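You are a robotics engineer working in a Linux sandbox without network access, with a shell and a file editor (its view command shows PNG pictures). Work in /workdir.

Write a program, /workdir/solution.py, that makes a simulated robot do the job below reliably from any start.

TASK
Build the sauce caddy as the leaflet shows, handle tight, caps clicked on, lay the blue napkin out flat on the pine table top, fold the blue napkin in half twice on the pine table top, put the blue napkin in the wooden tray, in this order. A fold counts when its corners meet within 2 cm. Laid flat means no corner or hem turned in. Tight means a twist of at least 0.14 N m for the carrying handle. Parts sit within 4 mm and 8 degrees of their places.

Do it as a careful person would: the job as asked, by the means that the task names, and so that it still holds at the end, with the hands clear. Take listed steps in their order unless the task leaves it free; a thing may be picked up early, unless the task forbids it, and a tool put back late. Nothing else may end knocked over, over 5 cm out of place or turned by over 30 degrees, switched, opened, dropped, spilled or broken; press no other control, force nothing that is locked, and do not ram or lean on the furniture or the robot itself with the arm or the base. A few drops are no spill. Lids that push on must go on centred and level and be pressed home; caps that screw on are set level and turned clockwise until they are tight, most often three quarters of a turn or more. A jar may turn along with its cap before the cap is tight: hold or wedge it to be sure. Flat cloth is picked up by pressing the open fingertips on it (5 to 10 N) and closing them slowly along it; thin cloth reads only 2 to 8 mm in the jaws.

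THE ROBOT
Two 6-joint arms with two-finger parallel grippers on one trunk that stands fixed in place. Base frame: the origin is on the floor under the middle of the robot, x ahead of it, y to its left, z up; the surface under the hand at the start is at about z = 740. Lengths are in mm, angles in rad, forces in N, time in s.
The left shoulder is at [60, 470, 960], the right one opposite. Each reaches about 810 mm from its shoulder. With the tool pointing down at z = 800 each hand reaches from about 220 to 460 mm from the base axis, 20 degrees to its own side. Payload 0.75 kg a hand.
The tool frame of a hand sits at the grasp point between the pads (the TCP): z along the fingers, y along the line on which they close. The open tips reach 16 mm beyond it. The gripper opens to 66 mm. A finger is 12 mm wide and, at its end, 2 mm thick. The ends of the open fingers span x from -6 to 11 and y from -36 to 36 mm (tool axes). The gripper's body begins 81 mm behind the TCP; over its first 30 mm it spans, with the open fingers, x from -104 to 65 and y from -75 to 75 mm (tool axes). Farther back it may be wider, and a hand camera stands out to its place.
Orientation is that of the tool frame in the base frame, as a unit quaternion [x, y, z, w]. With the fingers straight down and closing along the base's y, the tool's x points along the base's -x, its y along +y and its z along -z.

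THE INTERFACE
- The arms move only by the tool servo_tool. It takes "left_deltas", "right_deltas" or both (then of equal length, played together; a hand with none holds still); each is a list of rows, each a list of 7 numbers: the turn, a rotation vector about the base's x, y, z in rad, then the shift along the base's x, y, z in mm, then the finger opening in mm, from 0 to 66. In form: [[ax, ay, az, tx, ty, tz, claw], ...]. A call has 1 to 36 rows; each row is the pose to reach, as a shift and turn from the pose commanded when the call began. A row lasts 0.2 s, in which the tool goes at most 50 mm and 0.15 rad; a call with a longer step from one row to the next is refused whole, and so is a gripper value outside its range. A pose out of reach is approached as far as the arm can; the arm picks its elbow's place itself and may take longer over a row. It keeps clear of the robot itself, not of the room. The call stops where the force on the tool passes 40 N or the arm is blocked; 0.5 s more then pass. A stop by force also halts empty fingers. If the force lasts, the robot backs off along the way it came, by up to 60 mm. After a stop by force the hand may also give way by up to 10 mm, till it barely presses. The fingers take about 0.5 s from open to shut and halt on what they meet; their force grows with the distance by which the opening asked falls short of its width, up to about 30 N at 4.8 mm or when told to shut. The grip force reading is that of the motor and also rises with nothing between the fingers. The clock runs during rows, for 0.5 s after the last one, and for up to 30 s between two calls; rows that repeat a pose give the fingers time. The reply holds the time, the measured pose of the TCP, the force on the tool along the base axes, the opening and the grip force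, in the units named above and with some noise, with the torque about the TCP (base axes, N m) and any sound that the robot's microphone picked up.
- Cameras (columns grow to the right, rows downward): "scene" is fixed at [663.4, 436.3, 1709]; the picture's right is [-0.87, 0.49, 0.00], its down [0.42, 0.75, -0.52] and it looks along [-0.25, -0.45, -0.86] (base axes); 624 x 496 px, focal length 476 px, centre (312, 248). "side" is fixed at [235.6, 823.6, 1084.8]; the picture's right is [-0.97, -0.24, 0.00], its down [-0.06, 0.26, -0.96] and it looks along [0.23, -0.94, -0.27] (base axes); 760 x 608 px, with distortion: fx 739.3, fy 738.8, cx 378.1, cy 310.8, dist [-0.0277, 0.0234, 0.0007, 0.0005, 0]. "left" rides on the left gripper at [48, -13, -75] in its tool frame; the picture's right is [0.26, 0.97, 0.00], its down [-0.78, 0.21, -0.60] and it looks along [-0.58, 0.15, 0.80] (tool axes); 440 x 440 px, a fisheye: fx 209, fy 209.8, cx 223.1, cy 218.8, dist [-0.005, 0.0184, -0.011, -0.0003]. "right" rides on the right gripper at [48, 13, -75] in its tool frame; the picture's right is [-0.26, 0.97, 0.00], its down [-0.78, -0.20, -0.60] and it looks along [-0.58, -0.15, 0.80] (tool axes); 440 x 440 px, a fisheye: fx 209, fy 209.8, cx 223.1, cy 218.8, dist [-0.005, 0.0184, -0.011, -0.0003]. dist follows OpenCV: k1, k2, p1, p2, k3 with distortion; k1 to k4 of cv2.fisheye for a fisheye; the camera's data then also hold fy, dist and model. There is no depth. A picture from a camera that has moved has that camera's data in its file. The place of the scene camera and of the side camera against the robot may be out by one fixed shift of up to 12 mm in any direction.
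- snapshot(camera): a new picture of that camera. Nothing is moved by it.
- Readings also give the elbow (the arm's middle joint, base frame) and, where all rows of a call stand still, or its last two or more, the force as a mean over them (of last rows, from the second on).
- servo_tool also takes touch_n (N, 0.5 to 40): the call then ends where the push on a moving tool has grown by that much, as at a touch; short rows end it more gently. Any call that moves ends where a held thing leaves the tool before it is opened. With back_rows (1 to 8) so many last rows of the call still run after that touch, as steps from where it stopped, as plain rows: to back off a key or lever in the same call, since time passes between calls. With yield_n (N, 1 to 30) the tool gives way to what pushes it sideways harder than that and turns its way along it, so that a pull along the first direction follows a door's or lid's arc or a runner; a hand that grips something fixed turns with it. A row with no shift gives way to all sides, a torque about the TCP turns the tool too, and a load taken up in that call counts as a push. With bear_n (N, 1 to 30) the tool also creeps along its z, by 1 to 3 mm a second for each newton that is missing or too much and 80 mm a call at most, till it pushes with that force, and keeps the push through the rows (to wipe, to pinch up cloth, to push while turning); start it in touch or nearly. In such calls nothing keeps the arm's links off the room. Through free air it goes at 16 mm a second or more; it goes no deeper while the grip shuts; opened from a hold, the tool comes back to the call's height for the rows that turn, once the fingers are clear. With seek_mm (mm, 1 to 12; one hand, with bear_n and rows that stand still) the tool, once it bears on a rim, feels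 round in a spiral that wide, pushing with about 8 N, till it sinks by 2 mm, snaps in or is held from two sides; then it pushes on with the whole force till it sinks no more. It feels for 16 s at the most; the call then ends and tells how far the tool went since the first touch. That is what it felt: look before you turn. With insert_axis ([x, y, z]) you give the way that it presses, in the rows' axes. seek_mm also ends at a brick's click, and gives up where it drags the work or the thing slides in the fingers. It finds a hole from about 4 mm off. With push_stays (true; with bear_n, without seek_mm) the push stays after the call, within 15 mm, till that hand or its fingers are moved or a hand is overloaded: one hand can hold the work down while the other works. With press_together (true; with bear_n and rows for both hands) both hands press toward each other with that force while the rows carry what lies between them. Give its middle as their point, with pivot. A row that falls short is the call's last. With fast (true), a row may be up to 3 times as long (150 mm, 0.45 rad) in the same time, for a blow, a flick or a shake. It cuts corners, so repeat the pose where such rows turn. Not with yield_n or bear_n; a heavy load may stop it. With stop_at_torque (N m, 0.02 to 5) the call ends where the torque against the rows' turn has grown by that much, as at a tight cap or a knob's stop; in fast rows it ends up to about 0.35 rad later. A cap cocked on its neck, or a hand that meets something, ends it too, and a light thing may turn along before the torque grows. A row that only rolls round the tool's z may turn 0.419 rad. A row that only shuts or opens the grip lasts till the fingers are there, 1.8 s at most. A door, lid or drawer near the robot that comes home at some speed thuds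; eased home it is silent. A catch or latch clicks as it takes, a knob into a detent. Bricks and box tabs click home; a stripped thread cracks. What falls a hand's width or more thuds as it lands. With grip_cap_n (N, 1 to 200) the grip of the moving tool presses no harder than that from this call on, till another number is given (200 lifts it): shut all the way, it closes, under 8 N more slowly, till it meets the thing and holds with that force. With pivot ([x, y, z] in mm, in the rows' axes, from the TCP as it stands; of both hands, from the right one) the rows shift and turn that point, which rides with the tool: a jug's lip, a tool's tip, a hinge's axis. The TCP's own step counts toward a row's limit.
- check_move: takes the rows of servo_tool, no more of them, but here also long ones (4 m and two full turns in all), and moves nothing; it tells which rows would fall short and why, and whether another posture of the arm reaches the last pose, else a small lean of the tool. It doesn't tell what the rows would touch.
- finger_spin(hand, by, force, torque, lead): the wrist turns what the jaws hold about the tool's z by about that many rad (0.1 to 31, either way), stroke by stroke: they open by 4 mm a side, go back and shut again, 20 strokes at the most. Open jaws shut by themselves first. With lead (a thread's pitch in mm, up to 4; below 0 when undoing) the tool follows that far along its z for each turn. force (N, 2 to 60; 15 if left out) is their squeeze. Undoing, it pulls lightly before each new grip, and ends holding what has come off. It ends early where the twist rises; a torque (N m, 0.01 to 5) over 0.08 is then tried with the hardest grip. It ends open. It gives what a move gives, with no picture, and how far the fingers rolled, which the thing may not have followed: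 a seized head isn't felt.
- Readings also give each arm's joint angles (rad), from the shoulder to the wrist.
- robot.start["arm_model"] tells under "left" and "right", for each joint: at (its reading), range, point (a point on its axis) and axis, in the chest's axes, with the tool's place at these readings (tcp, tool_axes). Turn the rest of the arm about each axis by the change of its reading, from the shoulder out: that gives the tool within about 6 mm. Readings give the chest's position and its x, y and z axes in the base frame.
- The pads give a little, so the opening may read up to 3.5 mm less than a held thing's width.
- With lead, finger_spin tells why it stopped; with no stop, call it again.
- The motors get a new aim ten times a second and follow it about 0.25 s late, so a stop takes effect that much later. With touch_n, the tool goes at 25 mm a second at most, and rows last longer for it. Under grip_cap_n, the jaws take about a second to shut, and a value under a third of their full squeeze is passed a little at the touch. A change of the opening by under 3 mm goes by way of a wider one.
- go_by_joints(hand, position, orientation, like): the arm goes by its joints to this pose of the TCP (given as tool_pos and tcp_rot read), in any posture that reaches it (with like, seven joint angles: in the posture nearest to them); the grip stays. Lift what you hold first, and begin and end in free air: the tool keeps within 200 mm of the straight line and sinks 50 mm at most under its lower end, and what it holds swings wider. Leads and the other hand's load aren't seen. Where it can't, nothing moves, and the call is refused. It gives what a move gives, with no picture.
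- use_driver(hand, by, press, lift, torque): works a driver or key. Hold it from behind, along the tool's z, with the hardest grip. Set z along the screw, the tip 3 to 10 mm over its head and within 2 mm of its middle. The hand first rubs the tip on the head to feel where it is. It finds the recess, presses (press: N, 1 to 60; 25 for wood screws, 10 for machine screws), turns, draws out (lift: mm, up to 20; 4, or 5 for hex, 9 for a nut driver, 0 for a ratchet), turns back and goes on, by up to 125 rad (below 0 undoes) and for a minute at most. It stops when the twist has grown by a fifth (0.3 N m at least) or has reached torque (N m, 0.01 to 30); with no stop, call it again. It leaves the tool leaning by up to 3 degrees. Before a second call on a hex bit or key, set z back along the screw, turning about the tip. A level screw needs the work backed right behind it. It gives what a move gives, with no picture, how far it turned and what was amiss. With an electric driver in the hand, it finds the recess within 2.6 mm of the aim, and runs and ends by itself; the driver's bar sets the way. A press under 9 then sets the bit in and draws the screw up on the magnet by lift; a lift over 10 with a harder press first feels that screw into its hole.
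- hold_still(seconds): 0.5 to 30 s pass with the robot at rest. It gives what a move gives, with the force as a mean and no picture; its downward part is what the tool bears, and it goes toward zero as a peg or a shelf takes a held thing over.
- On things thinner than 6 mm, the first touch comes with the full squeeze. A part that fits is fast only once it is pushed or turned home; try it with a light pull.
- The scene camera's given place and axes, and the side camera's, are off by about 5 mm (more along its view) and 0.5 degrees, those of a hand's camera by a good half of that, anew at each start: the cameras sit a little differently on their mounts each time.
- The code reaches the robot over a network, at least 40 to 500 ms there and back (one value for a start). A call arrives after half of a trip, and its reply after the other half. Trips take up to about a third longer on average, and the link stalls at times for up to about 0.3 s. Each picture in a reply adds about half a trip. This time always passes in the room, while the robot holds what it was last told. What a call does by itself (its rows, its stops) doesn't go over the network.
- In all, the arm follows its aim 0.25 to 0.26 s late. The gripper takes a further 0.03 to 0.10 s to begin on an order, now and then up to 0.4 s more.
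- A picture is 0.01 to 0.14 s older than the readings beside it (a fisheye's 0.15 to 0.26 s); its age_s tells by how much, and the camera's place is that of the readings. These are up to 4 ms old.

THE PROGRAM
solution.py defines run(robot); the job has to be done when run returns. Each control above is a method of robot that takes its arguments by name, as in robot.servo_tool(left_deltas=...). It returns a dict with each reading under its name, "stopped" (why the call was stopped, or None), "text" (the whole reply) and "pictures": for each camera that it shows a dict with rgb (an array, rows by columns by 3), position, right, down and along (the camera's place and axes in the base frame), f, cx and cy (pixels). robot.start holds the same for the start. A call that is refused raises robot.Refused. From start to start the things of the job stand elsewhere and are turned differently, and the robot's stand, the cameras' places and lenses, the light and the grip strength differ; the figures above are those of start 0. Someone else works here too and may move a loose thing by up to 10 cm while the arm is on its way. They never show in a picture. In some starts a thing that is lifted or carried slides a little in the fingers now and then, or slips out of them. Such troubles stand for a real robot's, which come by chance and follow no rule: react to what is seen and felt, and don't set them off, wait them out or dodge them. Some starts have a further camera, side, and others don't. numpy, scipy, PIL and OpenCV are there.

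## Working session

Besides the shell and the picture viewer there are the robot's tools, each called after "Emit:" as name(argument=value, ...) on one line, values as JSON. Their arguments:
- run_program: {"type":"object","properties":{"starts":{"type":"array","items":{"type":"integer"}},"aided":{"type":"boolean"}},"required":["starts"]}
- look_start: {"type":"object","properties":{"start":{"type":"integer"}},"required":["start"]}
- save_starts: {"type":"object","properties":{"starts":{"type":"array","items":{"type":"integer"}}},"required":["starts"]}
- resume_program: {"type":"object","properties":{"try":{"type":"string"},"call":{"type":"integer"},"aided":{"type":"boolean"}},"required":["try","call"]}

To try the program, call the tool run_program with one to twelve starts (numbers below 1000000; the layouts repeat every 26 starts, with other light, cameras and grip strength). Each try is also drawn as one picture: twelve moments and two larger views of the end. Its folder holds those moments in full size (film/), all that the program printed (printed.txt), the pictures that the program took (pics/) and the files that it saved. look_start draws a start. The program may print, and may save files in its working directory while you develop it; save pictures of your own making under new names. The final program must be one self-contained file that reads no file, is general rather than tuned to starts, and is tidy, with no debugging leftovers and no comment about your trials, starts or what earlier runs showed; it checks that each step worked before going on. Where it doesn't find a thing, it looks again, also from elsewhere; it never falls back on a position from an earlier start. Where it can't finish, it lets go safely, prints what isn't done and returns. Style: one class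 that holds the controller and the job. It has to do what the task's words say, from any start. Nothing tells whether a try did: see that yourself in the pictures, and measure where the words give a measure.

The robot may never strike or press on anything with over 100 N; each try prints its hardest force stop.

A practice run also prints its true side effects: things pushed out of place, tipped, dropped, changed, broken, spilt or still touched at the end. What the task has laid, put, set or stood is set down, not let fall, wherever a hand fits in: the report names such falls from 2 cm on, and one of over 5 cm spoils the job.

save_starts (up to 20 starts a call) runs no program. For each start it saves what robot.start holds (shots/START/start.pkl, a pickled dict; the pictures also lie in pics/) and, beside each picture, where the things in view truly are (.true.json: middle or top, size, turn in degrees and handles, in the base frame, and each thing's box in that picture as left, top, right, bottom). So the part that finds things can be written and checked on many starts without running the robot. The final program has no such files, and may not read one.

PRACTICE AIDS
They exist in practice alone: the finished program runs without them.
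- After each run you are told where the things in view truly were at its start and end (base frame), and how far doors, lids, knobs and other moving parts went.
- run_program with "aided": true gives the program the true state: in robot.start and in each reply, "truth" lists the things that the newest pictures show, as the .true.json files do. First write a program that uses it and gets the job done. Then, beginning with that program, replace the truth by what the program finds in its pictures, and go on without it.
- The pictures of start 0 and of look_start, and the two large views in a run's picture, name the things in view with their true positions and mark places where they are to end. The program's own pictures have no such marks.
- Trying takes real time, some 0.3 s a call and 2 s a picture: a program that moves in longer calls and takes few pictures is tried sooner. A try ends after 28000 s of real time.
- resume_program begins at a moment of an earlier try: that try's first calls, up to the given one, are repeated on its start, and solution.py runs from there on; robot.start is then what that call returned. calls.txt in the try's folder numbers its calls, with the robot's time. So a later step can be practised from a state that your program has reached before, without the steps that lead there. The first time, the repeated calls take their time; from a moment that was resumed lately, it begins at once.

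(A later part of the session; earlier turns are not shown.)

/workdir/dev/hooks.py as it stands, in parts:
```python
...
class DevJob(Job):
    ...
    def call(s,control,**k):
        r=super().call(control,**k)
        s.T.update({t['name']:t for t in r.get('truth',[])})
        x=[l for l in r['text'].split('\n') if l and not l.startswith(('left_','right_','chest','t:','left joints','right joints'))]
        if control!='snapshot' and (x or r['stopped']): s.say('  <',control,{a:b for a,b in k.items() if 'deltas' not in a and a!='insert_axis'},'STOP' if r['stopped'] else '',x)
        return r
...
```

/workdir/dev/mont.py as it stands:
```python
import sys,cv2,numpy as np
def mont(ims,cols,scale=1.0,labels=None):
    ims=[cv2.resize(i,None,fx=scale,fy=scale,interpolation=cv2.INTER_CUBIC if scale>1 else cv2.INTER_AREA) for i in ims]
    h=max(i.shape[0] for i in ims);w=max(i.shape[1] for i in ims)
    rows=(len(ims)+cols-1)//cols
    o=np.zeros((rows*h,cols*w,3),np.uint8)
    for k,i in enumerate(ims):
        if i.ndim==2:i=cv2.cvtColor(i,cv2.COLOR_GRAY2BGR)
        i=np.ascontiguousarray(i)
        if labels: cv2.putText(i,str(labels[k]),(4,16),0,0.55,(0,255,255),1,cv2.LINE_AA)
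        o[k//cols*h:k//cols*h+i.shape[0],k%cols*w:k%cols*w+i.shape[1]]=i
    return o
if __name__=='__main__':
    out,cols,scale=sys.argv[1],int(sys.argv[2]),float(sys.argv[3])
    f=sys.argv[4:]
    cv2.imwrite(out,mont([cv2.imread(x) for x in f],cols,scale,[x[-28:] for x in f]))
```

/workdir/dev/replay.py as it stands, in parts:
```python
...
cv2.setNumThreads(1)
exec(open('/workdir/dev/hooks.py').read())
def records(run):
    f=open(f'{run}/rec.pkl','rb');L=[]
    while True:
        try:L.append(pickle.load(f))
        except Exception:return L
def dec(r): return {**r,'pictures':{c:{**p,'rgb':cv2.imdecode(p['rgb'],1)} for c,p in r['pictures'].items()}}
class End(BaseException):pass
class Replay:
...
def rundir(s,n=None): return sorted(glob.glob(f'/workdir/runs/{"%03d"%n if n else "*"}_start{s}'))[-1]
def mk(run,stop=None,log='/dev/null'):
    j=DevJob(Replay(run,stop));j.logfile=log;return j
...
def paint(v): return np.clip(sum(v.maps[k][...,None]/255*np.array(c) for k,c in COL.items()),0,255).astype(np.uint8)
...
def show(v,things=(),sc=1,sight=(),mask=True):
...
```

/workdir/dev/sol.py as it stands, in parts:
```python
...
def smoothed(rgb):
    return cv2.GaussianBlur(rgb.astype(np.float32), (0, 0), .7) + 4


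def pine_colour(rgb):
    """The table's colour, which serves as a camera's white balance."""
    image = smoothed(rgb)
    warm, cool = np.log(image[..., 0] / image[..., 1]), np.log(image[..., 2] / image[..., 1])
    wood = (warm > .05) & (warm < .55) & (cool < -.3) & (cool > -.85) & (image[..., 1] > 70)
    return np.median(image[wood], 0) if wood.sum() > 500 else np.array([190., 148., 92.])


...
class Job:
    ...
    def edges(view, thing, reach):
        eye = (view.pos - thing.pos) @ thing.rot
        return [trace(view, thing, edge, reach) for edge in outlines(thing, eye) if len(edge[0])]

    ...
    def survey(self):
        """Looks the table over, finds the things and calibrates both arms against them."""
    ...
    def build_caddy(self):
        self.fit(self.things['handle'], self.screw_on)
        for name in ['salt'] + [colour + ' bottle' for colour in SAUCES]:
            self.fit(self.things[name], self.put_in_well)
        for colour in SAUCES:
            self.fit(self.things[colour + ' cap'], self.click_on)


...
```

```bash
cd /workdir && ls runs/012_start15 runs/012_start15/pics | head -100; wc runs/012_start15/log.txt; cut -c1-200 runs/012_start15/log.txt | sed -n 60,330p
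```

```text
runs/012_start15:
calls.txt
film
film.png
log.txt
pics
printed.txt
rec.pkl
solution.py

runs/012_start15/pics:
000_left.json
000_left.png
000_right.json
000_right.png
000_scene.json
000_scene.png
000_side.json
000_side.png
002_scene.json
002_scene.png
003_side.json
003_side.png
005_left.json
005_left.png
006_right.json
006_right.png
009_left.json
009_left.png
010_right.json
010_right.png
012_left.json
012_left.png
013_right.json
013_right.png
016_left.json
016_left.png
017_right.json
017_right.png
019_left.json
019_left.png
020_right.json
020_right.png
023_left.json
023_left.png
024_right.json
024_right.png
026_left.json
026_left.png
027_right.json
027_right.png
030_left.json
030_left.png
031_right.json
031_right.png
036_left.json
036_left.png
041_right.json
041_right.png
043_right.json
043_right.png
048_right.json
048_right.png
050_right.json
050_right.png
063_left.json
063_left.png
065_left.json
065_left.png
071_left.json
071_left.png
074_left.json
074_left.png
076_left.json
076_left.png
080_left.json
080_left.png
083_left.json
083_left.png
086_left.json
086_left.png
088_left.json
088_left.png
092_left.json
092_left.png
097_left.json
097_left.png
100_left.json
100_left.png
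102_left.json
102_left.png
111_left.json
111_left.png
114_left.json
114_left.png
116_left.json
116_left.png
118_left.json
118_left.png
123_left.json
  226  3668 19250 runs/012_start15/log.txt
94 t245 = route (left,0.15,None) gaps 54.3 50.5
94 t245 > pick (left,green bottle,0.15)
96 t251   measure green bottle [572.5 467.9 740. ] d [1.9 0.1 0. ] axis [-0. -0.] share 0.54 [T [571.0, 471.0] z[740.0, 835.0] tilt 0 yaw 123.0]
97 t253   settle 1 [ 1.  -0.8  0.2] [ 0.3  0.2 -0.2]
98 t253   measure green bottle [571.6 468.  740. ] d [-0.9  0.1 -0. ] axis [-0. -0.] share 0.41 [T [571.0, 471.0] z[740.0, 835.0] tilt 0 yaw 123.0]
99 t254   settle 1 [ 0.5  0.5 -0.4] [-0.4 -0.3  0.3]
102 t258   measure green bottle [571.4 470.1 791.1] d [ 3.7 -0.7  1.8] axis [-1.7  0.1] share 0.37 [T [569.0, 473.0] z[788.0, 885.0] tilt 1 yaw 122.0]
102 t258 = pick True gaps 22.9 50.5
102 t258 > offer_up (left,green bottle,26)
105 t268   measure green bottle [391.6 377.  814.5] d [-15.3  12.9   7.2] axis [ 16.2 -13.2] share 0.67 [T [411.0, 363.0] z[805.0, 902.0] tilt 2 yaw -105.0]
105 t268   measure caddy [379.9 394.9 740. ] d [ 0.8 -0.3  0. ] axis [-0.  0.] share 0.52 [T [380.0, 397.0] z[740.0, 780.0] tilt 0 yaw 86.0]
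107 t271   settle 2 [-0.9  0.9 -3.4] [-0.1  0.3  0.1]
108 t271   measure green bottle [411.7 359.2 777.1] d [-0.5  0.8  1. ] axis [ 0.8 -0.5] share 0.65 [T [420.0, 354.0] z[767.0, 876.0] tilt 19 yaw -106.0]
108 t271   measure caddy [379.7 395.9 740. ] d [-0.2  1.  -0. ] axis [-0.  0.] share 0.14 [T [380.0, 397.0] z[740.0, 780.0] tilt 0 yaw 86.0]
110 t274   settle 2 [ 0.4 -0.4  0.6] [-0.  -0.4 -0.3]
110 t274 = offer_up True gaps 22.9 50.5
111 t292   < servo_tool {'bear_n': 3, 'seek_mm': 5}  ['the left tool went since the first touch: [5.4, -0.6, 1.0]']
111 t292   press (3, 10) {'seek_mm': 5} moved [ 6.9 -0.4 -0.7] F [-2.8, 0.2, 0.7] gap 22.9 load-seat [ 8.5 -1.4 26. ]
115 t296 > fit (yellow bottle,put_in_well)
115 t296 > route (yellow bottle)
115 t296 = route (left,0.15,None) gaps 32.9 50.5
115 t296 > pick (left,yellow bottle,0.15)
118 t306   measure yellow bottle [316.  249.3 740. ] d [ 0.1  0.7 -0. ] axis [-0.  0.] share 0.87 [T [317.0, 252.0] z[740.0, 835.0] tilt 0 yaw -55.0]
119 t308   settle 1 [1.2 0.5 1.1] [-0.  -0.2  0.4]
120 t308   measure yellow bottle [315.4 249.8 740. ] d [-0.7  0.5 -0. ] axis [-0.  0.] share 0.84 [T [317.0, 252.0] z[740.0, 835.0] tilt 0 yaw -55.0]
122 t311   settle 2 [-1.   0.3 -0.2] [ 0.3 -0.1 -0.5]
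125 t314   measure yellow bottle [313.6 252.4 793.3] d [ 0.6 -0.7 -0.2] axis [0.1 0.1] share 0.93 [T [315.0, 254.0] z[793.0, 889.0] tilt 0 yaw -55.0]
125 t314 = pick True gaps 22.8 50.5
125 t314 > offer_up (left,yellow bottle,26)
127 t319   measure yellow bottle [346.2 428.4 799.6] d [-0.2 -0.   0.1] axis [1.1 1.7] share 0.94 [T [348.0, 432.0] z[798.0, 895.0] tilt 2 yaw -65.0]
127 t319   measure caddy [378.4 393.9 740. ] d [-1.3 -2.   0. ] axis [-0.  0.] share 0.82 [T [379.0, 396.0] z[740.0, 780.0] tilt 0 yaw 85.0]
128 t321   settle 1 [0.8 0.8 1. ] [-0.2 -0.  -0.1]
129 t321   measure yellow bottle [345.6 433.7 780.4] d [0.  0.  0.1] axis [-0.2  0.2] share 0.94 [T [347.0, 436.0] z[780.0, 875.0] tilt 0 yaw -65.0]
129 t321   measure caddy [378.  393.9 740. ] d [-0.4 -0.  -0. ] axis [-0.  0.] share 0.81 [T [379.0, 396.0] z[740.0, 780.0] tilt 0 yaw 85.0]
135 t328   settle 6 [ 0.  -1.7  1.7] [-0.4 -0.1  0.2]
135 t328 = offer_up True gaps 22.8 50.5
136 t343   < servo_tool {'bear_n': 3, 'seek_mm': 5} STOP ['the left tool went since the first touch: [-3.8, -0.7, -19.3]', 'stopped in row 10 (left hand): it sank and bears again, or is held from two 
136 t343   press (3, 10) {'seek_mm': 5} moved [ -1.1  -0.4 -25.3] F [-1.4, -0.3, 2.7] gap 22.8 load-seat [ 1.5 -1.6  2.5]
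140 t346 > fit (red bottle,put_in_well)
140 t346 > route (red bottle)
140 t346 = route (left,0.15,None) gaps 32.8 50.5
140 t346 > pick (left,red bottle,0.15)
142 t350   measure red bottle [454.7 214.  740. ] d [-0.6  0.6 -0. ] axis [-0. -0.] share 0.48 [T [456.0, 217.0] z[740.0, 835.0] tilt 0 yaw 29.0]
143 t352   settle 1 [-0.   0.   0.8] [-0.5  0.3  0.3]
144 t352   measure red bottle [454.6 214.5 740. ] d [-0.1  0.5 -0. ] axis [-0. -0.] share 0.46 [T [456.0, 217.0] z[740.0, 835.0] tilt 0 yaw 29.0]
145 t354   settle 1 [ 0.3  0.9 -1.2] [ 0.  -0.2  0. ]
148 t357   measure red bottle [459.2 213.6 789.7] d [ 8.6 -2.1  0.5] axis [-4.5  0.2] share 0.64 [T [454.0, 217.0] z[788.0, 884.0] tilt 1 yaw 29.0]
148 t357 = pick True gaps 23.3 50.5
148 t357 > offer_up (left,red bottle,26)
150 t364   measure red bottle [346.3 367.5 815. ] d [4.  1.7 2.3] axis [-4.1 -4.5] share 0.60 [T [340.0, 364.0] z[811.0, 909.0] tilt 3 yaw 101.0]
150 t364   measure caddy [379.9 393.8 740. ] d [ 1.9 -0.1  0. ] axis [-0.  0.] share 0.84 [T [379.0, 396.0] z[740.0, 780.0] tilt 0 yaw 86.0]
151 t365   < servo_tool {} STOP ['stops so far: 1, the hardest at 59 N', 'stopped in row 4 (left hand): the force on the tool passed its limit at 59 N (the readings are from after the stop); the comma
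151 t365   settle 1 [ 3.6 -5.7 34.6] [ 0.9 -4.8 -0. ]
152 t365   measure red bottle [358.9 367.6 818. ] d [ 5.2 11.   4. ] axis [-8.7 -8.8] share 0.67 [T [350.0, 359.0] z[810.0, 908.0] tilt 3 yaw 101.0]
152 t365   measure caddy [379.3 394.2 740. ] d [-0.6  0.4 -0. ] axis [-0.  0.] share 0.86 [T [379.0, 396.0] z[740.0, 780.0] tilt 0 yaw 86.0]
153 t367   < servo_tool {} STOP ['stops so far: 2, the hardest at 60 N', 'stopped in row 4 (left hand): the force on the tool passed its limit at 60 N (the readings are from after the stop); the comma
153 t367   settle 1 [ 7.3 -2.1 44.6] [ 4.4 -7.3 -0. ]
153 t367 = offer_up True gaps 23.0 50.5
154 t384   < servo_tool {'bear_n': 3, 'seek_mm': 5}  ['the left tool went since the first touch: [3.3, -6.7, -0.1]', 'stops so far: 2, the hardest at 60 N']
154 t384   press (3, 10) {'seek_mm': 5} moved [ 2.6 -6.5 -0.2] F [3.2, -0.2, 4.0] gap 22.9 load-seat [22.4 -1.2 70.7]
156 t386   < servo_tool {}  ['stops so far: 2, the hardest at 60 N']
157 t388   < servo_tool {}  ['stops so far: 2, the hardest at 60 N']
158 t388 > fit (green cap,click_on)
158 t388 > route (green cap)
158 t388 = route (left,0.30,None) gaps 32.8 50.5
158 t388 > pick (left,green cap,0.30)
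159 t392   < servo_tool {}  ['stops so far: 2, the hardest at 60 N']
160 t392   measure green cap [587.7 118.9 740. ] d [-0.5  0.7 -0. ] axis [-0.  0.] share 0.86 [T [588.0, 122.0] z[740.0, 772.0] tilt 0 yaw -109.0]
161 t394   < servo_tool {}  ['stops so far: 2, the hardest at 60 N']
161 t394   settle 1 [-0.2 -0.3 -0.4] [-0.2 -0.1 -0.1]
162 t394   measure green cap [587.6 119.1 740. ] d [-0.1  0.2 -0. ] axis [-0.  0.] share 0.67 [T [588.0, 122.0] z[740.0, 772.0] tilt 0 yaw -109.0]
163 t395   < servo_tool {}  ['stops so far: 2, the hardest at 60 N']
164 t396   < servo_tool {}  ['stops so far: 2, the hardest at 60 N']
164 t396   settle 2 [ 0.8 -0.  -0. ] [ 0.  -0.2 -0.1]
165 t398   < servo_tool {}  ['stops so far: 2, the hardest at 60 N']
166 t400   < servo_tool {}  ['stops so far: 2, the hardest at 60 N']
167 t400   measure green cap [585.5 120.5 790.7] d [ 0.9 -0.5  1. ] axis [-2.8  1.4] share 0.84 [T [586.0, 124.0] z[789.0, 822.0] tilt 1 yaw -109.0]
167 t400 = pick True gaps 30.3 50.5
167 t400 > offer_up (left,green cap,14)
168 t408   < servo_tool {}  ['stops so far: 2, the hardest at 60 N']
169 t410   < servo_tool {}  ['stops so far: 2, the hardest at 60 N']
170 t410   measure green cap [413.3 352.8 887.3] d [-0.2 -0.  -0.2] axis [ 4.5 -2.9] share 0.68 [T [414.0, 354.0] z[886.0, 919.0] tilt 2 yaw 57.0]
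170 t410   measure caddy [379.3 395.2 740. ] d [-0.  1. -0.] axis [-0.  0.] share 0.48 [T [380.0, 396.0] z[740.0, 780.0] tilt 0 yaw 86.0]
171 t412   < servo_tool {}  ['stops so far: 2, the hardest at 60 N']
171 t412   settle 1 [0.9 0.2 2.1] [-0.4  0.1  0.3]
172 t412   measure green cap [413.9 357.3 854.4] d [ 0.2 -0.   0.2] axis [-0.8  0.6] share 0.58 [T [414.0, 360.0] z[852.0, 887.0] tilt 4 yaw 57.0]
172 t412   measure caddy [379.1 395.  740. ] d [-0.2 -0.2  0. ] axis [-0.  0.] share 0.51 [T [380.0, 396.0] z[740.0, 780.0] tilt 0 yaw 86.0]
173 t413   < servo_tool {}  ['stops so far: 2, the hardest at 60 N']
174 t415   < servo_tool {}  ['stops so far: 2, the hardest at 60 N']
175 t416   < servo_tool {}  ['stops so far: 2, the hardest at 60 N']
176 t417   < servo_tool {}  ['stops so far: 2, the hardest at 60 N']
177 t418   < servo_tool {}  ['stops so far: 2, the hardest at 60 N']
178 t419   < servo_tool {}  ['stops so far: 2, the hardest at 60 N']
178 t419   settle 6 [ 0.5 -0.7  1.4] [-0.3 -0.1 -0.2]
178 t419 = offer_up True gaps 30.3 50.5
179 t422   < servo_tool {'bear_n': 5}  ['stops so far: 2, the hardest at 60 N']
179 t422   press (5, 8) {} moved [ 5.  -2.2 -5.7] F [0.2, -0.8, 1.0] gap 30.3 load-seat [ 6.1 -3.3  9.8]
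181 t425   < servo_tool {'bear_n': 25}  ['stops so far: 2, the hardest at 60 N']
181 t425   press (25, 12) {} moved [  3.5   1.2 -30.4] F [-2.2, 1.3, 26.1] gap 30.4 load-seat [  9.9  -2.1 -20.6]
183 t427   < servo_tool {}  ['stops so far: 2, the hardest at 60 N']
184 t429   < servo_tool {}  ['stops so far: 2, the hardest at 60 N']
185 t429 > fit (yellow cap,click_on)
185 t429 > route (yellow cap)
185 t429 = route (left,0.15,None) gaps 40.5 50.5
185 t429 > pick (left,yellow cap,0.15)
186 t437   < servo_tool {}  ['stops so far: 2, the hardest at 60 N']
187 t441   < servo_tool {}  ['stops so far: 2, the hardest at 60 N']
188 t441   measure yellow cap [415.8 506.4 740. ] d [ 0.9  0.4 -0. ] axis [ 0. -0.] share 0.75 [T [416.0, 509.0] z[740.0, 772.0] tilt 0 yaw 88.0]
189 t443   < servo_tool {}  ['stops so far: 2, the hardest at 60 N']
189 t443   settle 1 [-0.9 -0.8  0.9] [-0.1 -0.1 -0.2]
190 t443   measure yellow cap [416.3 505.3 740. ] d [ 0.4 -1.1 -0. ] axis [ 0. -0.] share 0.72 [T [416.0, 509.0] z[740.0, 772.0] tilt 0 yaw 88.0]
191 t444   < servo_tool {}  ['stops so far: 2, the hardest at 60 N']
191 t444   settle 1 [-1.1 -0.5 -1. ] [-0.1  0.3  0.2]
192 t446   < servo_tool {}  ['stops so far: 2, the hardest at 60 N']
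193 t448   < servo_tool {}  ['stops so far: 2, the hardest at 60 N']
194 t448   measure yellow cap [415.2 506.1 799.1] d [0.  0.3 2.2] axis [-1.8  2. ] share 0.78 [T [415.0, 508.0] z[797.0, 829.0] tilt 1 yaw 88.0]
194 t448 = pick True gaps 30.4 50.5
194 t448 > offer_up (left,yellow cap,14)
195 t452   < servo_tool {}  ['stops so far: 2, the hardest at 60 N']
196 t452   measure yellow cap [349.1 438.2 871.3] d [ 0.  -0.1  0.2] axis [ 0.1 -0.8] share 0.56 [T [350.0, 440.0] z[868.0, 903.0] tilt 4 yaw 106.0]
196 t452   measure caddy [378.9 393.3 740. ] d [-0.2 -1.7  0. ] axis [-0.  0.] share 0.89 [T [380.0, 396.0] z[740.0, 780.0] tilt 0 yaw 86.0]
197 t453   < servo_tool {}  ['stops so far: 2, the hardest at 60 N']
197 t453   settle 1 [ 0.7 -1.1 -1.3] [ 0.4  0.1 -0.1]
198 t453   measure yellow cap [346.  431.6 850.8] d [ 0.1 -0.1 -0.3] axis [-0.3 -0.4] share 0.43 [T [347.0, 434.0] z[848.0, 882.0] tilt 3 yaw 105.0]
198 t453   measure caddy [378.9 394.2 740. ] d [-0.   0.9 -0. ] axis [-0.  0.] share 0.88 [T [380.0, 396.0] z[740.0, 780.0] tilt 0 yaw 86.0]
199 t455   < servo_tool {}  ['stops so far: 2, the hardest at 60 N']
199 t455   settle 1 [-0.2  0.2  1.6] [-0.2  0.  -0.4]
199 t455 = offer_up True gaps 30.4 50.5
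200 t457   < servo_tool {'bear_n': 5}  ['stops so far: 2, the hardest at 60 N']
200 t457   press (5, 8) {} moved [  1.5  -0.7 -12.3] F [0.7, -1.4, 7.4] gap 30.4 load-seat [ 1.4 -0.7  3.3]
202 t460   < servo_tool {'bear_n': 25}  ['heard: snap', 'stops so far: 2, the hardest at 60 N']
202 t460   press (25, 12) {} moved [ 2.7 -1.5 -2.9] F [-7.0, -0.8, 24.8] gap 30.3 load-seat [ 4.2 -2.3  0.3]
204 t462   < servo_tool {}  ['stops so far: 2, the hardest at 60 N']
205 t464   < servo_tool {}  ['stops so far: 2, the hardest at 60 N']
206 t464 > fit (red cap,click_on)
206 t464 > route (red cap)
206 t464 = route (left,0.15,None) gaps 40.1 50.5
206 t464 > pick (left,red cap,0.15)
207 t468   < servo_tool {}  ['stops so far: 2, the hardest at 60 N']
208 t468   measure red cap [564.9 274.1 740. ] d [0.2 0.5 0. ] axis [-0. -0.] share 0.89 [T [565.0, 277.0] z[740.0, 772.0] tilt 0 yaw 153.0]
209 t470   < servo_tool {}  ['stops so far: 2, the hardest at 60 N']
209 t470   settle 1 [-1.5  0.8 -0.1] [ 0.4  0.3 -0.2]
210 t470   measure red cap [565.1 274.4 740. ] d [0.3 0.3 0. ] axis [-0. -0.] share 0.78 [T [565.0, 277.0] z[740.0, 772.0] tilt 0 yaw 153.0]
211 t471   < servo_tool {}  ['stops so far: 2, the hardest at 60 N']
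211 t471   settle 1 [0.4 0.8 1.7] [-0.3  0.2 -0.3]
212 t473   < servo_tool {}  ['stops so far: 2, the hardest at 60 N']
213 t475   < servo_tool {}  ['stops so far: 2, the hardest at 60 N']
214 t475   measure red cap [566.2 275.2 792.2] d [ 0.1 -0.   2. ] axis [-2.5  0.9] share 0.84 [T [567.0, 278.0] z[790.0, 823.0] tilt 1 yaw 153.0]
214 t475 = pick True gaps 30.5 50.5
214 t475 > offer_up (left,red cap,14)
215 t481   < servo_tool {}  ['stops so far: 2, the hardest at 60 N']
216 t481   measure red cap [342.7 361.  882.7] d [-0.1 -0.1  0.1] axis [-0.2 -2.4] share 0.84 [T [343.0, 363.0] z[881.0, 914.0] tilt 2 yaw -147.0]
216 t481   measure caddy [379.3 393.9 740. ] d [ 0.5 -0.3  0. ] axis [-0.  0.] share 0.84 [T [380.0, 396.0] z[740.0, 780.0] tilt 0 yaw 86.0]
217 t482   < servo_tool {}  ['stops so far: 2, the hardest at 60 N']
217 t482   settle 1 [-0.3  0.6 -0.8] [-0.1  0.1 -0. ]
218 t482   measure red cap [340.6 361.2 851.7] d [ 0. -0.  0.] axis [-0.   0.2] share 0.81 [T [341.0, 364.0] z[849.0, 883.0] tilt 3 yaw -147.0]
218 t482   measure caddy [379.5 394.  740. ] d [ 0.1  0.1 -0. ] axis [-0.  0.] share 0.82 [T [380.0, 396.0] z[740.0, 780.0] tilt 0 yaw 86.0]
219 t484   < servo_tool {}  ['stops so far: 2, the hardest at 60 N']
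219 t484   settle 1 [-0.3  0.4  1.1] [ 0.1 -0.   0.1]
219 t484 = offer_up True gaps 30.5 50.5
220 t486   < servo_tool {'bear_n': 5}  ['stops so far: 2, the hardest at 60 N']
220 t486   press (5, 8) {} moved [ -0.    0.2 -17.3] F [0.3, -1.0, 1.2] gap 30.5 load-seat [-0.3  0.7 -2.2]
222 t489   < servo_tool {'bear_n': 25}  ['stops so far: 2, the hardest at 60 N']
222 t489   press (25, 12) {} moved [  6.7  -3.7 -19.3] F [-5.6, 1.0, 28.5] gap 30.6 load-seat [  7.   -3.1 -21.5]
224 t491   < servo_tool {}  ['stops so far: 2, the hardest at 60 N']
225 t493   < servo_tool {}  ['stops so far: 2, the hardest at 60 N']
226 t493 END real 514 cpu 23
```

```bash
cd /workdir && python3 - <<'E'
s=open('dev/hooks.py').read()
s=s.replace("('left_','right_','chest','t:',","('left_','right_','chest','t:','stops so far',")
open('dev/hooks.py','w').write(s)
E
cat > dev/m1.py <<'E'
import sys
from replay import *
run=rundir(int(sys.argv[1]),int(sys.argv[2]));want=[int(a) for a in sys.argv[3].split(',')]
ims=[]
class J(DevJob):
    def measure(s,views,thing,*a,**k):
        r=super().measure(views,thing,*a,**k)
        if s.robot.n in want and thing.kind!='caddy':
            sg=s.edges(views[0],thing,2)
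            im=show(views[0],[thing],2,sg)
            ims.append(im[200:800,100:780]);ims.append(cv2.resize(paint(views[0]),None,fx=2,fy=2)[200:800,100:780])
        return r
j=J(Replay(run,max(want)+1));j.logfile='/dev/null'
try: j.survey();j.build_caddy()
except End as e: print(e)
cv2.imwrite('/workdir/v/m1.png',np.vstack([np.hstack(ims[0::2]),np.hstack(ims[1::2])]))
E
cd dev && time python3 m1.py 15 12 102,105,148
```

```text
(150, 'snapshot')
real	0m25.928s
user	0m25.566s
sys	0m0.196s
```

View /workdir/v/m1.png

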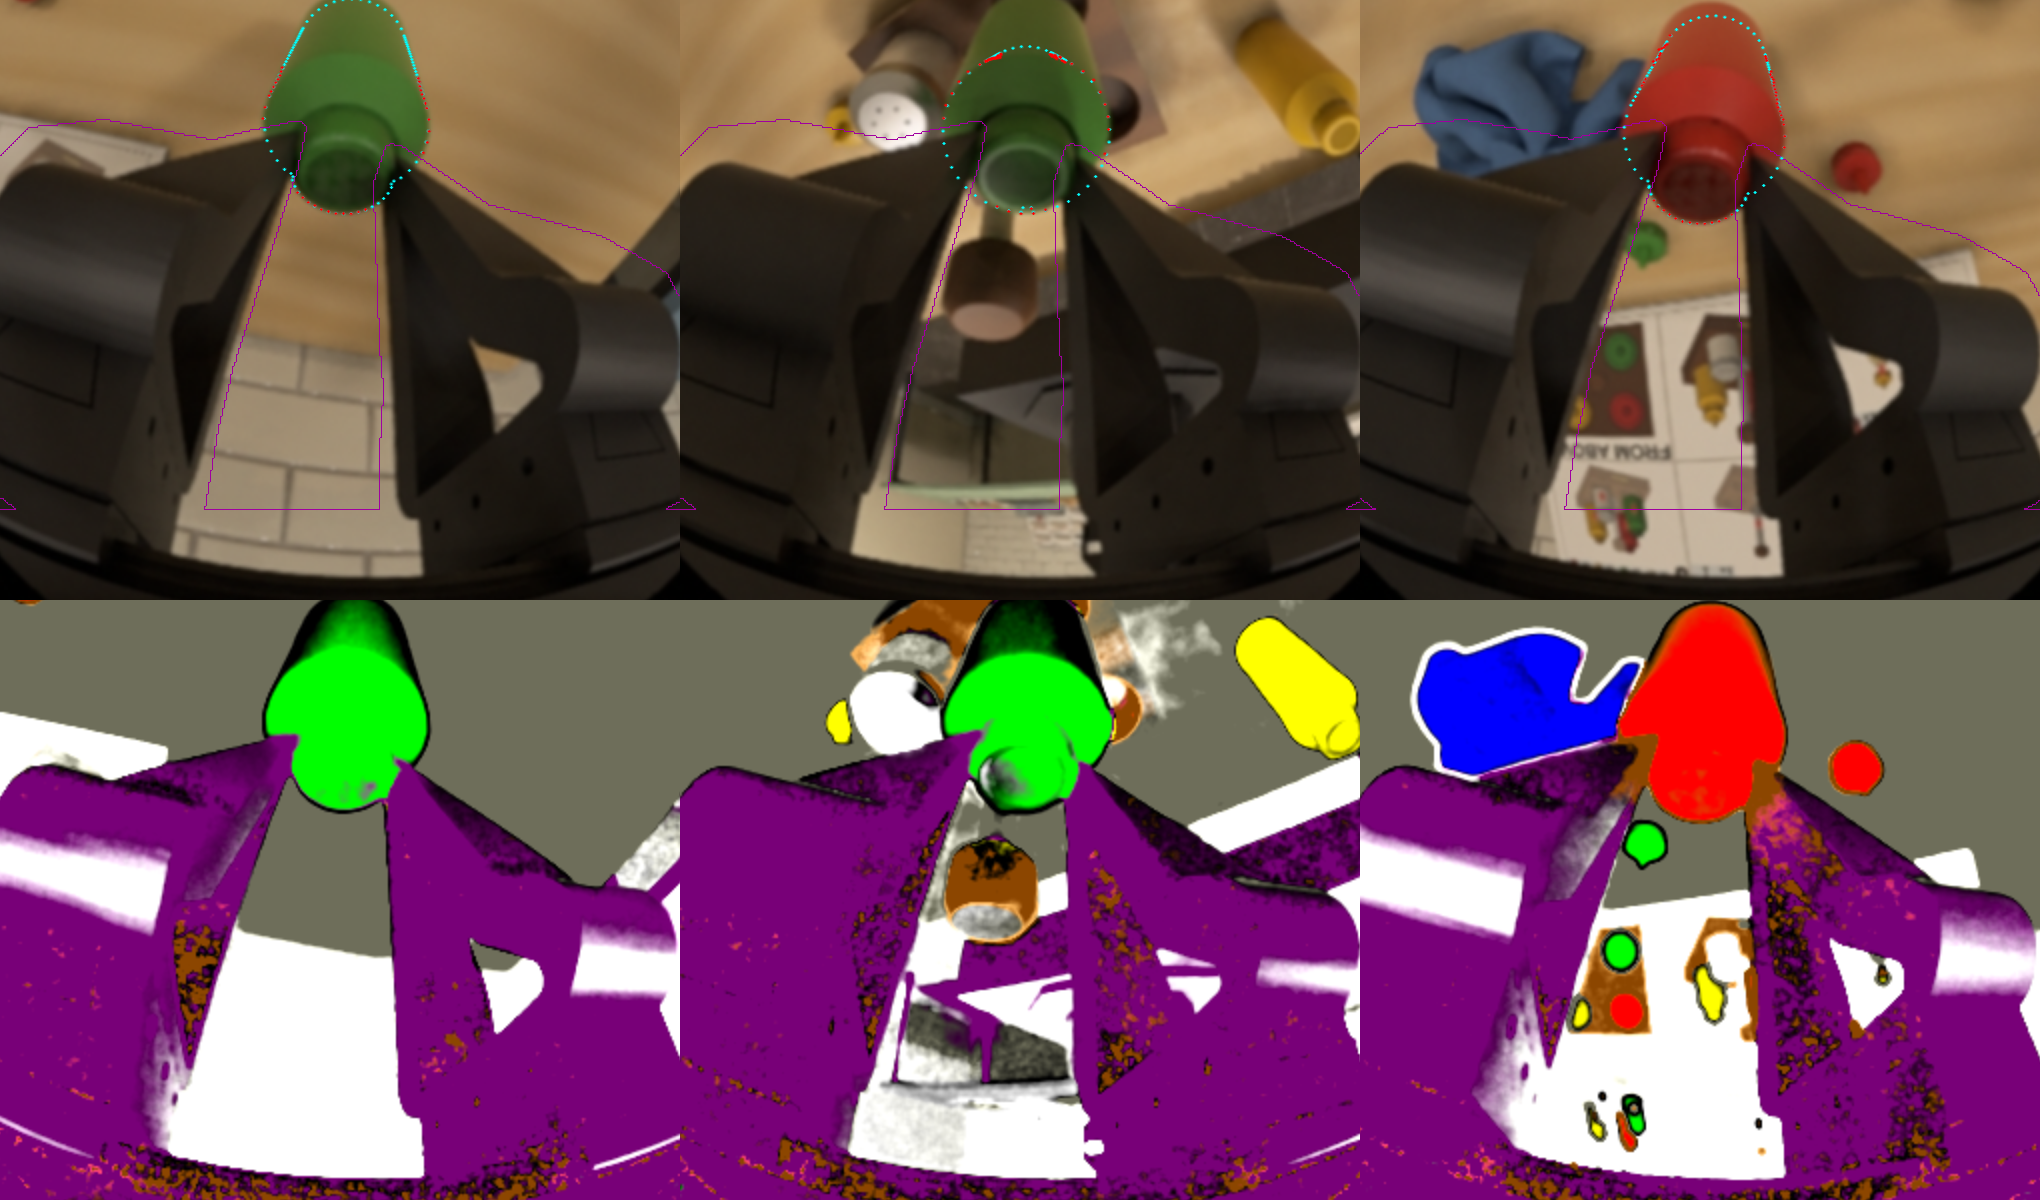

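```bash
cd /workdir/dev && cat > m2.py <<'E'
from replay import *
run=rundir(15,12)
L=records(run)
pine=pine_colour(dec(L[5][2])['pictures']['left']['rgb'])
for n,pts in ((102,[(0,20),(0,35),(0,50)]),(105,[(0,20),(0,35)]),(148,[(0,20),(0,35),(0,50)]),(150,[(0,20),(0,35)]),(127,[(0,20),(0,35)])):
    rgb=dec(L[n][2])['pictures']['left']['rgb']
    r,g,b=cv2.split(np.log(smoothed(rgb)/pine.astype(np.float32)))
    for _,y in pts:
        print(n,y,'a',(r-g)[100+y,180:230:3].round(2).tolist().__repr__().replace('0000','')[:0],np.array2string((r-g)[100+y,180:230:3]))
        print(n,y,'b',np.array2string((b-g)[100+y,180:230:3]))
E
python3 m2.py
```

```text
102 20 a  [ 0.02  0.01  0.02  0.03  0.01 -0.04 -0.18 -0.27 -0.33 -0.36 -0.4  -0.43 -0.45 -0.46 -0.47 -0.48 -0.47]
102 20 b [-0.04 -0.04 -0.03 -0.02 -0.04 -0.06 -0.21 -0.28 -0.33 -0.35 -0.4  -0.42 -0.43 -0.45 -0.44 -0.45 -0.44]
102 35 a  [ 0.01  0.01  0.01 -0.08 -0.29 -0.49 -0.61 -0.65 -0.67 -0.66 -0.67 -0.67 -0.67 -0.68 -0.68 -0.68 -0.68]
102 35 b [-0.02 -0.03 -0.03 -0.09 -0.26 -0.39 -0.43 -0.43 -0.45 -0.44 -0.43 -0.44 -0.44 -0.43 -0.43 -0.42 -0.43]
102 50 a  [ 0.01 -0.18 -0.58 -0.65 -0.67 -0.68 -0.69 -0.68 -0.66 -0.65 -0.65 -0.66 -0.66 -0.66 -0.67 -0.68 -0.67]
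102 50 b [ 0.   -0.15 -0.46 -0.48 -0.49 -0.48 -0.47 -0.46 -0.42 -0.38 -0.37 -0.39 -0.39 -0.38 -0.39 -0.4  -0.42]
105 20 a  [-0.02  0.03  0.07  0.11  0.1  -0.04 -0.26 -0.33 -0.35 -0.37 -0.36 -0.36 -0.36 -0.36 -0.36 -0.37 -0.36]
105 20 b [ 0.1   0.11  0.07  0.08  0.09 -0.07 -0.35 -0.46 -0.47 -0.45 -0.44 -0.43 -0.43 -0.44 -0.44 -0.44 -0.43]
105 35 a  [ 0.01  0.05  0.08 -0.07 -0.26 -0.4  -0.51 -0.55 -0.54 -0.55 -0.55 -0.54 -0.55 -0.56 -0.54 -0.55 -0.55]
105 35 b [ 0.07  0.06  0.04 -0.06 -0.17 -0.35 -0.44 -0.43 -0.42 -0.39 -0.4  -0.41 -0.4  -0.4  -0.38 -0.41 -0.43]
148 20 a  [-0.02 -0.01 -0.01 -0.01 -0.    0.    0.12  0.37  0.48  0.53  0.57  0.61  0.63  0.65  0.65  0.65  0.65]
148 20 b [ 0.03  0.04  0.04  0.02  0.02  0.01  0.01 -0.03 -0.05 -0.06 -0.06 -0.06 -0.05 -0.03 -0.04 -0.06 -0.05]
148 35 a  [-0.39 -0.44 -0.44 -0.24  0.23  0.45  0.56  0.67  0.8   0.88  0.93  0.96  0.99  0.99  0.97  0.95  0.92]
148 35 b [ 0.6   0.61  0.61  0.57  0.23  0.01 -0.01 -0.    0.01  0.06  0.07  0.06  0.1   0.11  0.1   0.09  0.1 ]
148 50 a  [-0.44 -0.03  0.69  1.03  1.06  1.05  1.05  1.04  1.03  1.02  0.99  0.98  0.99  0.96  0.95  0.92  0.87]
148 50 b [0.61 0.53 0.23 0.06 0.09 0.09 0.1  0.1  0.11 0.14 0.13 0.12 0.15 0.14 0.15 0.17 0.18]
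150 20 a  [-0.24 -0.45 -0.57 -0.63 -0.65 -0.62 -0.13  0.3   0.43  0.49  0.52  0.56  0.6   0.64  0.65  0.67  0.67]
150 20 b [-0.21 -0.37 -0.53 -0.52 -0.53 -0.53 -0.3  -0.07 -0.04 -0.03 -0.06 -0.07 -0.05 -0.06 -0.07 -0.06 -0.07]
150 35 a  [-0.67 -0.67 -0.67 -0.54  0.09  0.43  0.56  0.65  0.75  0.85  0.87  0.88  0.86  0.88  0.9   0.93  0.93]
150 35 b [-0.47 -0.46 -0.47 -0.46 -0.13 -0.04 -0.04 -0.    0.02  0.05  0.11  0.15  0.16  0.16  0.18  0.17  0.13]
127 20 a  [0.12 0.13 0.11 0.13 0.11 0.13 0.04 0.05 0.06 0.06 0.06 0.07 0.07 0.07 0.08 0.08 0.08]
127 20 b [ 0.02  0.03  0.03  0.04  0.05 -0.1  -0.36 -0.61 -0.74 -0.79 -0.84 -0.88 -0.89 -0.94 -0.97 -0.98 -0.94]
127 35 a  [0.08 0.08 0.08 0.12 0.04 0.06 0.05 0.04 0.04 0.03 0.03 0.04 0.04 0.04 0.04 0.03 0.03]
127 35 b [ 0.13  0.14  0.12 -0.33 -0.49 -0.79 -0.96 -1.04 -1.13 -1.19 -1.19 -1.16 -1.16 -1.1  -1.06 -1.   -0.96]
```

```bash
cd /workdir && sed -n 1,60p runs/012_start15/log.txt | cut -c1-260; grep -h "passed its limit" runs/012_start15/log.txt | head -1;  cd dev; python3 - <<'E'
from replay import *
for s in (0,15):
    L=records(rundir(s,12))
    for i,(n,k,r) in enumerate(L):
        if n=='finger_spin':
            print(i,k,r['stopped']);print(r['text']);print([ (a,b) for a,b in r.items() if a not in('text','pictures','truth') and not a.startswith(('left','right'))])
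            print([t for t in L[i+1][2]['truth'] if 'handle' in t['name'] or 'caddy' in t['name']]);print([t for t in L[i-1][2]['truth'] if 'handle' in t['name']or 'caddy' in t['name']])
E
```

```text
27 t38 > find_plate ((scene,side,left,right,left,right))
27 t38 > look_at ([449.7, 391.7, 754.0],([552.5, 312.7, 890.0],[582.5, 313.0, 930.0],[612.5, 313.3, 990.0],[551.7, 392.7, 890.0],[581.7, 393.0, 930.0],[611.7, 393.3, 990.0]))
30 t61 = look_at left gaps 66.0 40.1
30 t61 > fit (handle,screw_on)
30 t61 > route (handle)
30 t61 = route (right,0.00,[245.6, 20.6, 740.0]) gaps 66.0 40.1
30 t61 > pick (right,handle,0.00)
33 t73   measure handle [366.4 -55.6 740. ] d [ 0.3 -0.4  0. ] axis [0. 0.] share 0.86 [T [367.0, -52.0] z[740.0, 882.0] tilt 0 yaw -44.0]
34 t74   settle 1 [-1.6  1.4 -0.9] [-0.6  0.2  0.1]
35 t74   measure handle [366.2 -55.9 740. ] d [-0.2 -0.3  0. ] axis [0. 0.] share 0.80 [T [367.0, -52.0] z[740.0, 882.0] tilt 0 yaw -44.0]
36 t76   settle 1 [-0.1  0.8 -1.4] [ 0.2 -0.   0. ]
39 t80   measure handle [365.  -57.8 791.7] d [0.7 0.5 3.1] axis [0.4 0.7] share 0.91 [T [367.0, -52.0] z[788.0, 931.0] tilt 1 yaw -44.0]
39 t80 = pick True gaps 66.0 28.7
39 t80 > set_down (right,[245.6, 20.6, 740.0])
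41 t82   measure handle [243.2  19.8 773.2] d [-0.2  0.2  0.1] axis [-0.  -0.6] share 0.93 [T [244.0, 24.0] z[770.0, 912.0] tilt 1 yaw -28.0]
44 t86   settle 3 [ 1.  -0.6 -0.6] [-0.2  0.3 -0.3]
45 t88   press (1, 6) {} moved [-0.   0.2 -2.1] F [0.9, 0.8, 7.2] gap 28.7 load-seat [-136.1 -371.   -24.7]
47 t93 > route (handle)
47 t93 = route (left,0.00,None) gaps 66.0 50.5
47 t93 > pick (left,handle,0.00)
50 t105   measure handle [244.   19.9 740. ] d [-1.6 -0.7 -0. ] axis [ 0. -0.] share 0.88 [T [247.0, 22.0] z[740.0, 882.0] tilt 0 yaw -29.0]
51 t106   settle 1 [-1.  -0.8  0.2] [ 0.1  0.4 -0. ]
52 t106   measure handle [244.3  19.9 740. ] d [ 0.3  0.  -0. ] axis [ 0. -0.] share 0.83 [T [247.0, 22.0] z[740.0, 882.0] tilt 0 yaw -29.0]
54 t109   settle 2 [ 0.  -0.2  0.5] [ 0.2 -0.1  0.2]
57 t113   measure handle [243.2  22.1 788.1] d [-0.1 -0.9  0.2] axis [ 0.4 -1. ] share 0.93 [T [246.0, 23.0] z[787.0, 930.0] tilt 1 yaw -29.0]
57 t113 = pick True gaps 28.9 50.5
57 t113 > offer_up (left,handle,16)
59 t118   measure handle [382.6 387.1 819.1] d [1.6 0.5 0.5] axis [-1.9 -0.1] share 0.77 [T [381.0, 390.0] z[817.0, 960.0] tilt 1 yaw 25.0]
59 t118   measure caddy [381.9 391.1 740. ] d [0.2 0.1 0. ] axis [-0.  0.] share 0.95 [T [383.0, 394.0] z[740.0, 780.0] tilt 0 yaw 91.0]
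60 t119   settle 1 [-1.8  0.4  0.3] [-0.2 -0.1 -0. ]
61 t119   measure handle [380.4 392.2 790.7] d [-0.   0.7 -0.8] axis [ 0.1 -0.3] share 0.74 [T [380.0, 395.0] z[790.0, 932.0] tilt 1 yaw 25.0]
61 t119   measure caddy [382.2 391.3 740. ] d [ 0.3  0.3 -0. ] axis [-0.  0.] share 0.89 [T [383.0, 394.0] z[740.0, 780.0] tilt 0 yaw 91.0]
62 t120   settle 1 [ 0.   0.3 -0.6] [0.2 0.2 0. ]
62 t120 = offer_up True gaps 28.9 50.5
63 t139   < servo_tool {'bear_n': 5, 'seek_mm': 5}  ['the left tool went since the first touch: [-1.8, 3.9, 0.6]']
63 t139   press (5, 6) {'seek_mm': 5} moved [ -1.1   3.3 -10.3] F [-6.5, 3.6, 6.5] gap 28.8 load-seat [-2.7  3.9  5.1]
65 t201   < finger_spin {'hand': 'left', 'by': 20.0, 'force': 30, 'torque': 0.22, 'lead': 1.5}  ['fingers rolled: 12.043', 'strokes: 5']
69 t204 > fit (salt,put_in_well)
69 t204 > route (salt)
69 t204 = route (left,0.45,None) gaps 65.5 50.5
69 t204 > pick (left,salt,0.45)
71 t210   measure salt [513.6  27.5 740. ] d [-1.5  0.8 -0. ] axis [-0. -0.] share 0.77 [T [515.0, 31.0] z[740.0, 816.0] tilt 0 yaw -176.0]
73 t213   settle 2 [ 0.7 -1.3  1.2] [-0.2 -0.   0.2]
74 t213   measure salt [513.8  27.9 740. ] d [0.3 0.4 0. ] axis [-0. -0.] share 0.80 [T [515.0, 31.0] z[740.0, 816.0] tilt 0 yaw -176.0]
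76 t216   settle 2 [ 0.1  0.7 -1.1] [ 0.3 -0.  -0. ]
79 t219   measure salt [512.4  30.2 785.1] d [ 0.8 -1.3  0.7] axis [ 1.5 -0.8] share 0.89 [T [515.0, 32.0] z[784.0, 861.0] tilt 1 yaw -176.0]
79 t219 = pick True gaps 44.3 50.5
79 t219 > offer_up (left,salt,26)
81 t226   measure salt [414.5 421.2 820.6] d [ 0.   0.5 -0. ] axis [3.7 3.6] share 0.82 [T [417.0, 425.0] z[816.0, 898.0] tilt 6 yaw 117.0]
81 t226   measure caddy [379.2 395.5 740. ] d [-3.   4.2 -0. ] axis [-0.  0.] share 0.74 [T [380.0, 397.0] z[740.0, 780.0] tilt 0 yaw 86.0]
82 t228   settle 1 [-0.3  0.3 -0.8] [ 0.  -0.  -0.1]
83 t228   measure salt [417.  430.2 778. ] d [ 0.  -0.4 -0.2] axis [-0.2 -0.1] share 0.89 [T [417.0, 432.0] z[777.0, 853.0] tilt 1 yaw 116.0]
83 t228   measure caddy [379.1 395.3 740. ] d [-0.1 -0.3  0. ] axis [-0.  0.] share 0.81 [T [380.0, 397.0] z[740.0, 780.0] tilt 0 yaw 86.0]
89 t235   settle 6 [-1.5  0.2 -2.5] [-0.   0.5  0.1]
89 t235 = offer_up True gaps 44.3 50.5
90 t241   < servo_tool {'bear_n': 3, 'seek_mm': 5} STOP ['the left tool went since the first touch: [2.3, -0.3, -18.4]', 'stopped in row 10 (left hand): it sank and bears again, or is held from two sides; the commanded pose is now the measured one']
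90 t241   press (3, 10) {'seek_mm': 5} moved [  3.4  -0.3 -20. ] F [-2.5, -0.6, 0.6] gap 44.3 load-seat [1.5 0.  3.5]
94 t245 > fit (green bottle,put_in_well)
94 t245 > route (green bottle)
94 t245 = route (left,0.15,None) gaps 54.3 50.5
151 t365   < servo_tool {} STOP ['stops so far: 1, the hardest at 59 N', 'stopped in row 4 (left hand): the force on the tool passed its limit at 59 N (the readings are from after the stop); the commanded pose is now the measured one']
64 {'hand': 'left', 'by': 20.0, 'force': 30, 'torque': 0.22, 'lead': 1.5} None
t: 194.9
left_tool_pos: [391.2, 265.6, 908.4]
left_tcp_rot: [0.999, -0.022, 0.026, -0.01]
left_ft_force: [1.4, -2.1, 0.3]
left_mean force: [2.76, -1.29, 0.66]
left_moment: [0.04, 0.03, 0.01]
left_finger_gap: 65.6
left_gripper_force: 0.0
left_joint angles: [0.576, 0.188, 0.0, 1.852, -0.051, 1.066, -2.587]
left_elbow: [156.1, 407.4, 1245.4]
right_tool_pos: [289.0, -591.1, 1079.2]
right_tcp_rot: [0.149, 0.989, 0.005, 0.021]
right_ft_force: [-0.2, -0.5, -0.3]
right_mean force: [0.11, 0.05, 0.03]
right_moment: [-0.02, -0.01, -0.02]
right_finger_gap: 50.7
right_gripper_force: 0.0
right_joint angles: [-0.506, -0.353, 0.0, 1.868, 0.024, 1.592, -0.206]
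right_elbow: [19.5, -446.0, 1263.4]
chest position: [0.2, 0.1, 960.0]
chest axes: [[1.0, 0.0, 0.0], [0.0, 1.0, 0.0], [0.0, 0.0, 1.0]]
fingers rolled: 12.06
strokes: 6
[('stopped', None), ('t', 194.9), ('chest position', [0.2, 0.1, 960.0]), ('chest axes', [[1.0, 0.0, 0.0], [0.0, 1.0, 0.0], [0.0, 0.0, 1.0]]), ('fingers rolled', 12.06), ('strokes', 6)]
[{'name': 'sauce caddy', 'centre': [396.0, 268.0, 760.0], 'size': [136.0, 136.0, 40.0], 'yaw': -35.0, 'tilt': 0, 'foot_top_z': [740.0, 780.0]}, {'name': 'carrying handle', 'centre': [396.0, 268.0, 840.0], 'size': [30.0, 30.0, 142.0], 'yaw': 137.0, 'tilt': 0, 'foot_top_z': [769.0, 911.0]}]
[{'name': 'sauce caddy', 'centre': [402.0, 265.0, 764.0], 'size': [136.0, 136.0, 40.0], 'yaw': -26.0, 'tilt': 3, 'foot_top_z': [740.0, 787.0]}, {'name': 'carrying handle', 'centre': [398.0, 267.0, 846.0], 'size': [30.0, 30.0, 142.0], 'yaw': 107.0, 'tilt': 3, 'foot_top_z': [774.0, 918.0]}]
65 {'hand': 'left', 'by': 20.0, 'force': 30, 'torque': 0.22, 'lead': 1.5} None
t: 200.9
left_tool_pos: [380.7, 397.4, 908.7]
left_tcp_rot: [0.988, 0.154, 0.006, -0.018]
left_ft_force: [-2.6, -0.1, -0.2]
left_mean force: [-2.25, 0.41, -0.15]
left_moment: [-0.07, -0.07, 0.01]
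left_finger_gap: 65.5
left_gripper_force: 0.0
left_joint angles: [0.246, 0.031, 0.0, 2.061, -0.044, 1.051, -2.566]
left_elbow: [126.4, 452.5, 1258.6]
right_tool_pos: [290.6, -587.7, 1071.8]
right_tcp_rot: [0.164, 0.986, 0.018, 0.007]
right_ft_force: [0.6, 0.0, 0.0]
right_mean force: [0.03, -0.09, -0.13]
right_moment: [-0.01, -0.03, -0.01]
right_finger_gap: 50.5
right_gripper_force: 0.1
right_joint angles: [-0.503, -0.332, 0.0, 1.874, 0.038, 1.597, -0.171]
right_elbow: [22.8, -451.8, 1260.6]
chest position: [-0.0, 0.1, 960.0]
chest axes: [[1.0, 0.0, 0.0], [0.0, 1.0, 0.0], [0.0, 0.0, 1.0]]
fingers rolled: 12.043
strokes: 5
[('stopped', None), ('t', 200.9), ('chest position', [-0.0, 0.1, 960.0]), ('chest axes', [[1.0, 0.0, 0.0], [0.0, 1.0, 0.0], [0.0, 0.0, 1.0]]), ('fingers rolled', 12.043), ('strokes', 5)]
[{'name': 'sauce caddy', 'centre': [380.0, 397.0, 760.0], 'size': [136.0, 136.0, 40.0], 'yaw': 86.0, 'tilt': 0, 'foot_top_z': [740.0, 780.0]}, {'name': 'carrying handle', 'centre': [380.0, 397.0, 840.0], 'size': [30.0, 30.0, 142.0], 'yaw': 53.0, 'tilt': 0, 'foot_top_z': [769.0, 911.0]}]
[{'name': 'sauce caddy', 'centre': [378.0, 398.0, 761.0], 'size': [136.0, 136.0, 40.0], 'yaw': 89.0, 'tilt': 1, 'foot_top_z': [740.0, 783.0]}, {'name': 'carrying handle', 'centre': [380.0, 398.0, 844.0], 'size': [30.0, 30.0, 142.0], 'yaw': 23.0, 'tilt': 1, 'foot_top_z': [773.0, 916.0]}]
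```

```bash
cd /workdir && sed -n 60,70p runs/012_start15/calls.txt | cut -c1-150; cat > solution.py <<'E'
import numpy as np
from scipy.spatial.transform import Rotation
def run(robot):
    def rep(tag,r,pic=True):
        x=[l for l in r['text'].split('\n') if l and not l.startswith(('left_','right_','chest','t:'))]
        T={t['name']:t for t in robot.snapshot(camera='left')['truth']}
        h,c=T['carrying handle'],T['sauce caddy']
        print(tag,r['t'],r['left_tool_pos'],'q6',r['left_joint angles'][-1],'F',r['left_ft_force'],'M',r['left_moment'],'gap',r['left_finger_gap'],'h',h['yaw'],h['foot_top_z'],'c',c['centre'],c['yaw'],x)
    rep('shut',robot.servo_tool(left_deltas=[[0]*7]*4))
    rep('press',robot.servo_tool(left_deltas=[[0]*7]*8,bear_n=15))
    for i in range(14):
        rep('turn',robot.servo_tool(left_deltas=[[0,0,-.03*k,0,0,0,0] for k in (1,2,3,3,3)],bear_n=15))
    robot.servo_tool(left_deltas=[[0]*6+[60]]*4)
E
```

```text
60 119.1 s servo_tool
61 119.2 s snapshot
62 120.5 s servo_tool
63 138.9 s servo_tool
64 139.0 s snapshot
65 200.9 s finger_spin
66 201.0 s snapshot
67 202.5 s servo_tool
68 204.4 s servo_tool
69 204.5 s snapshot
70 210.1 s servo_tool
```

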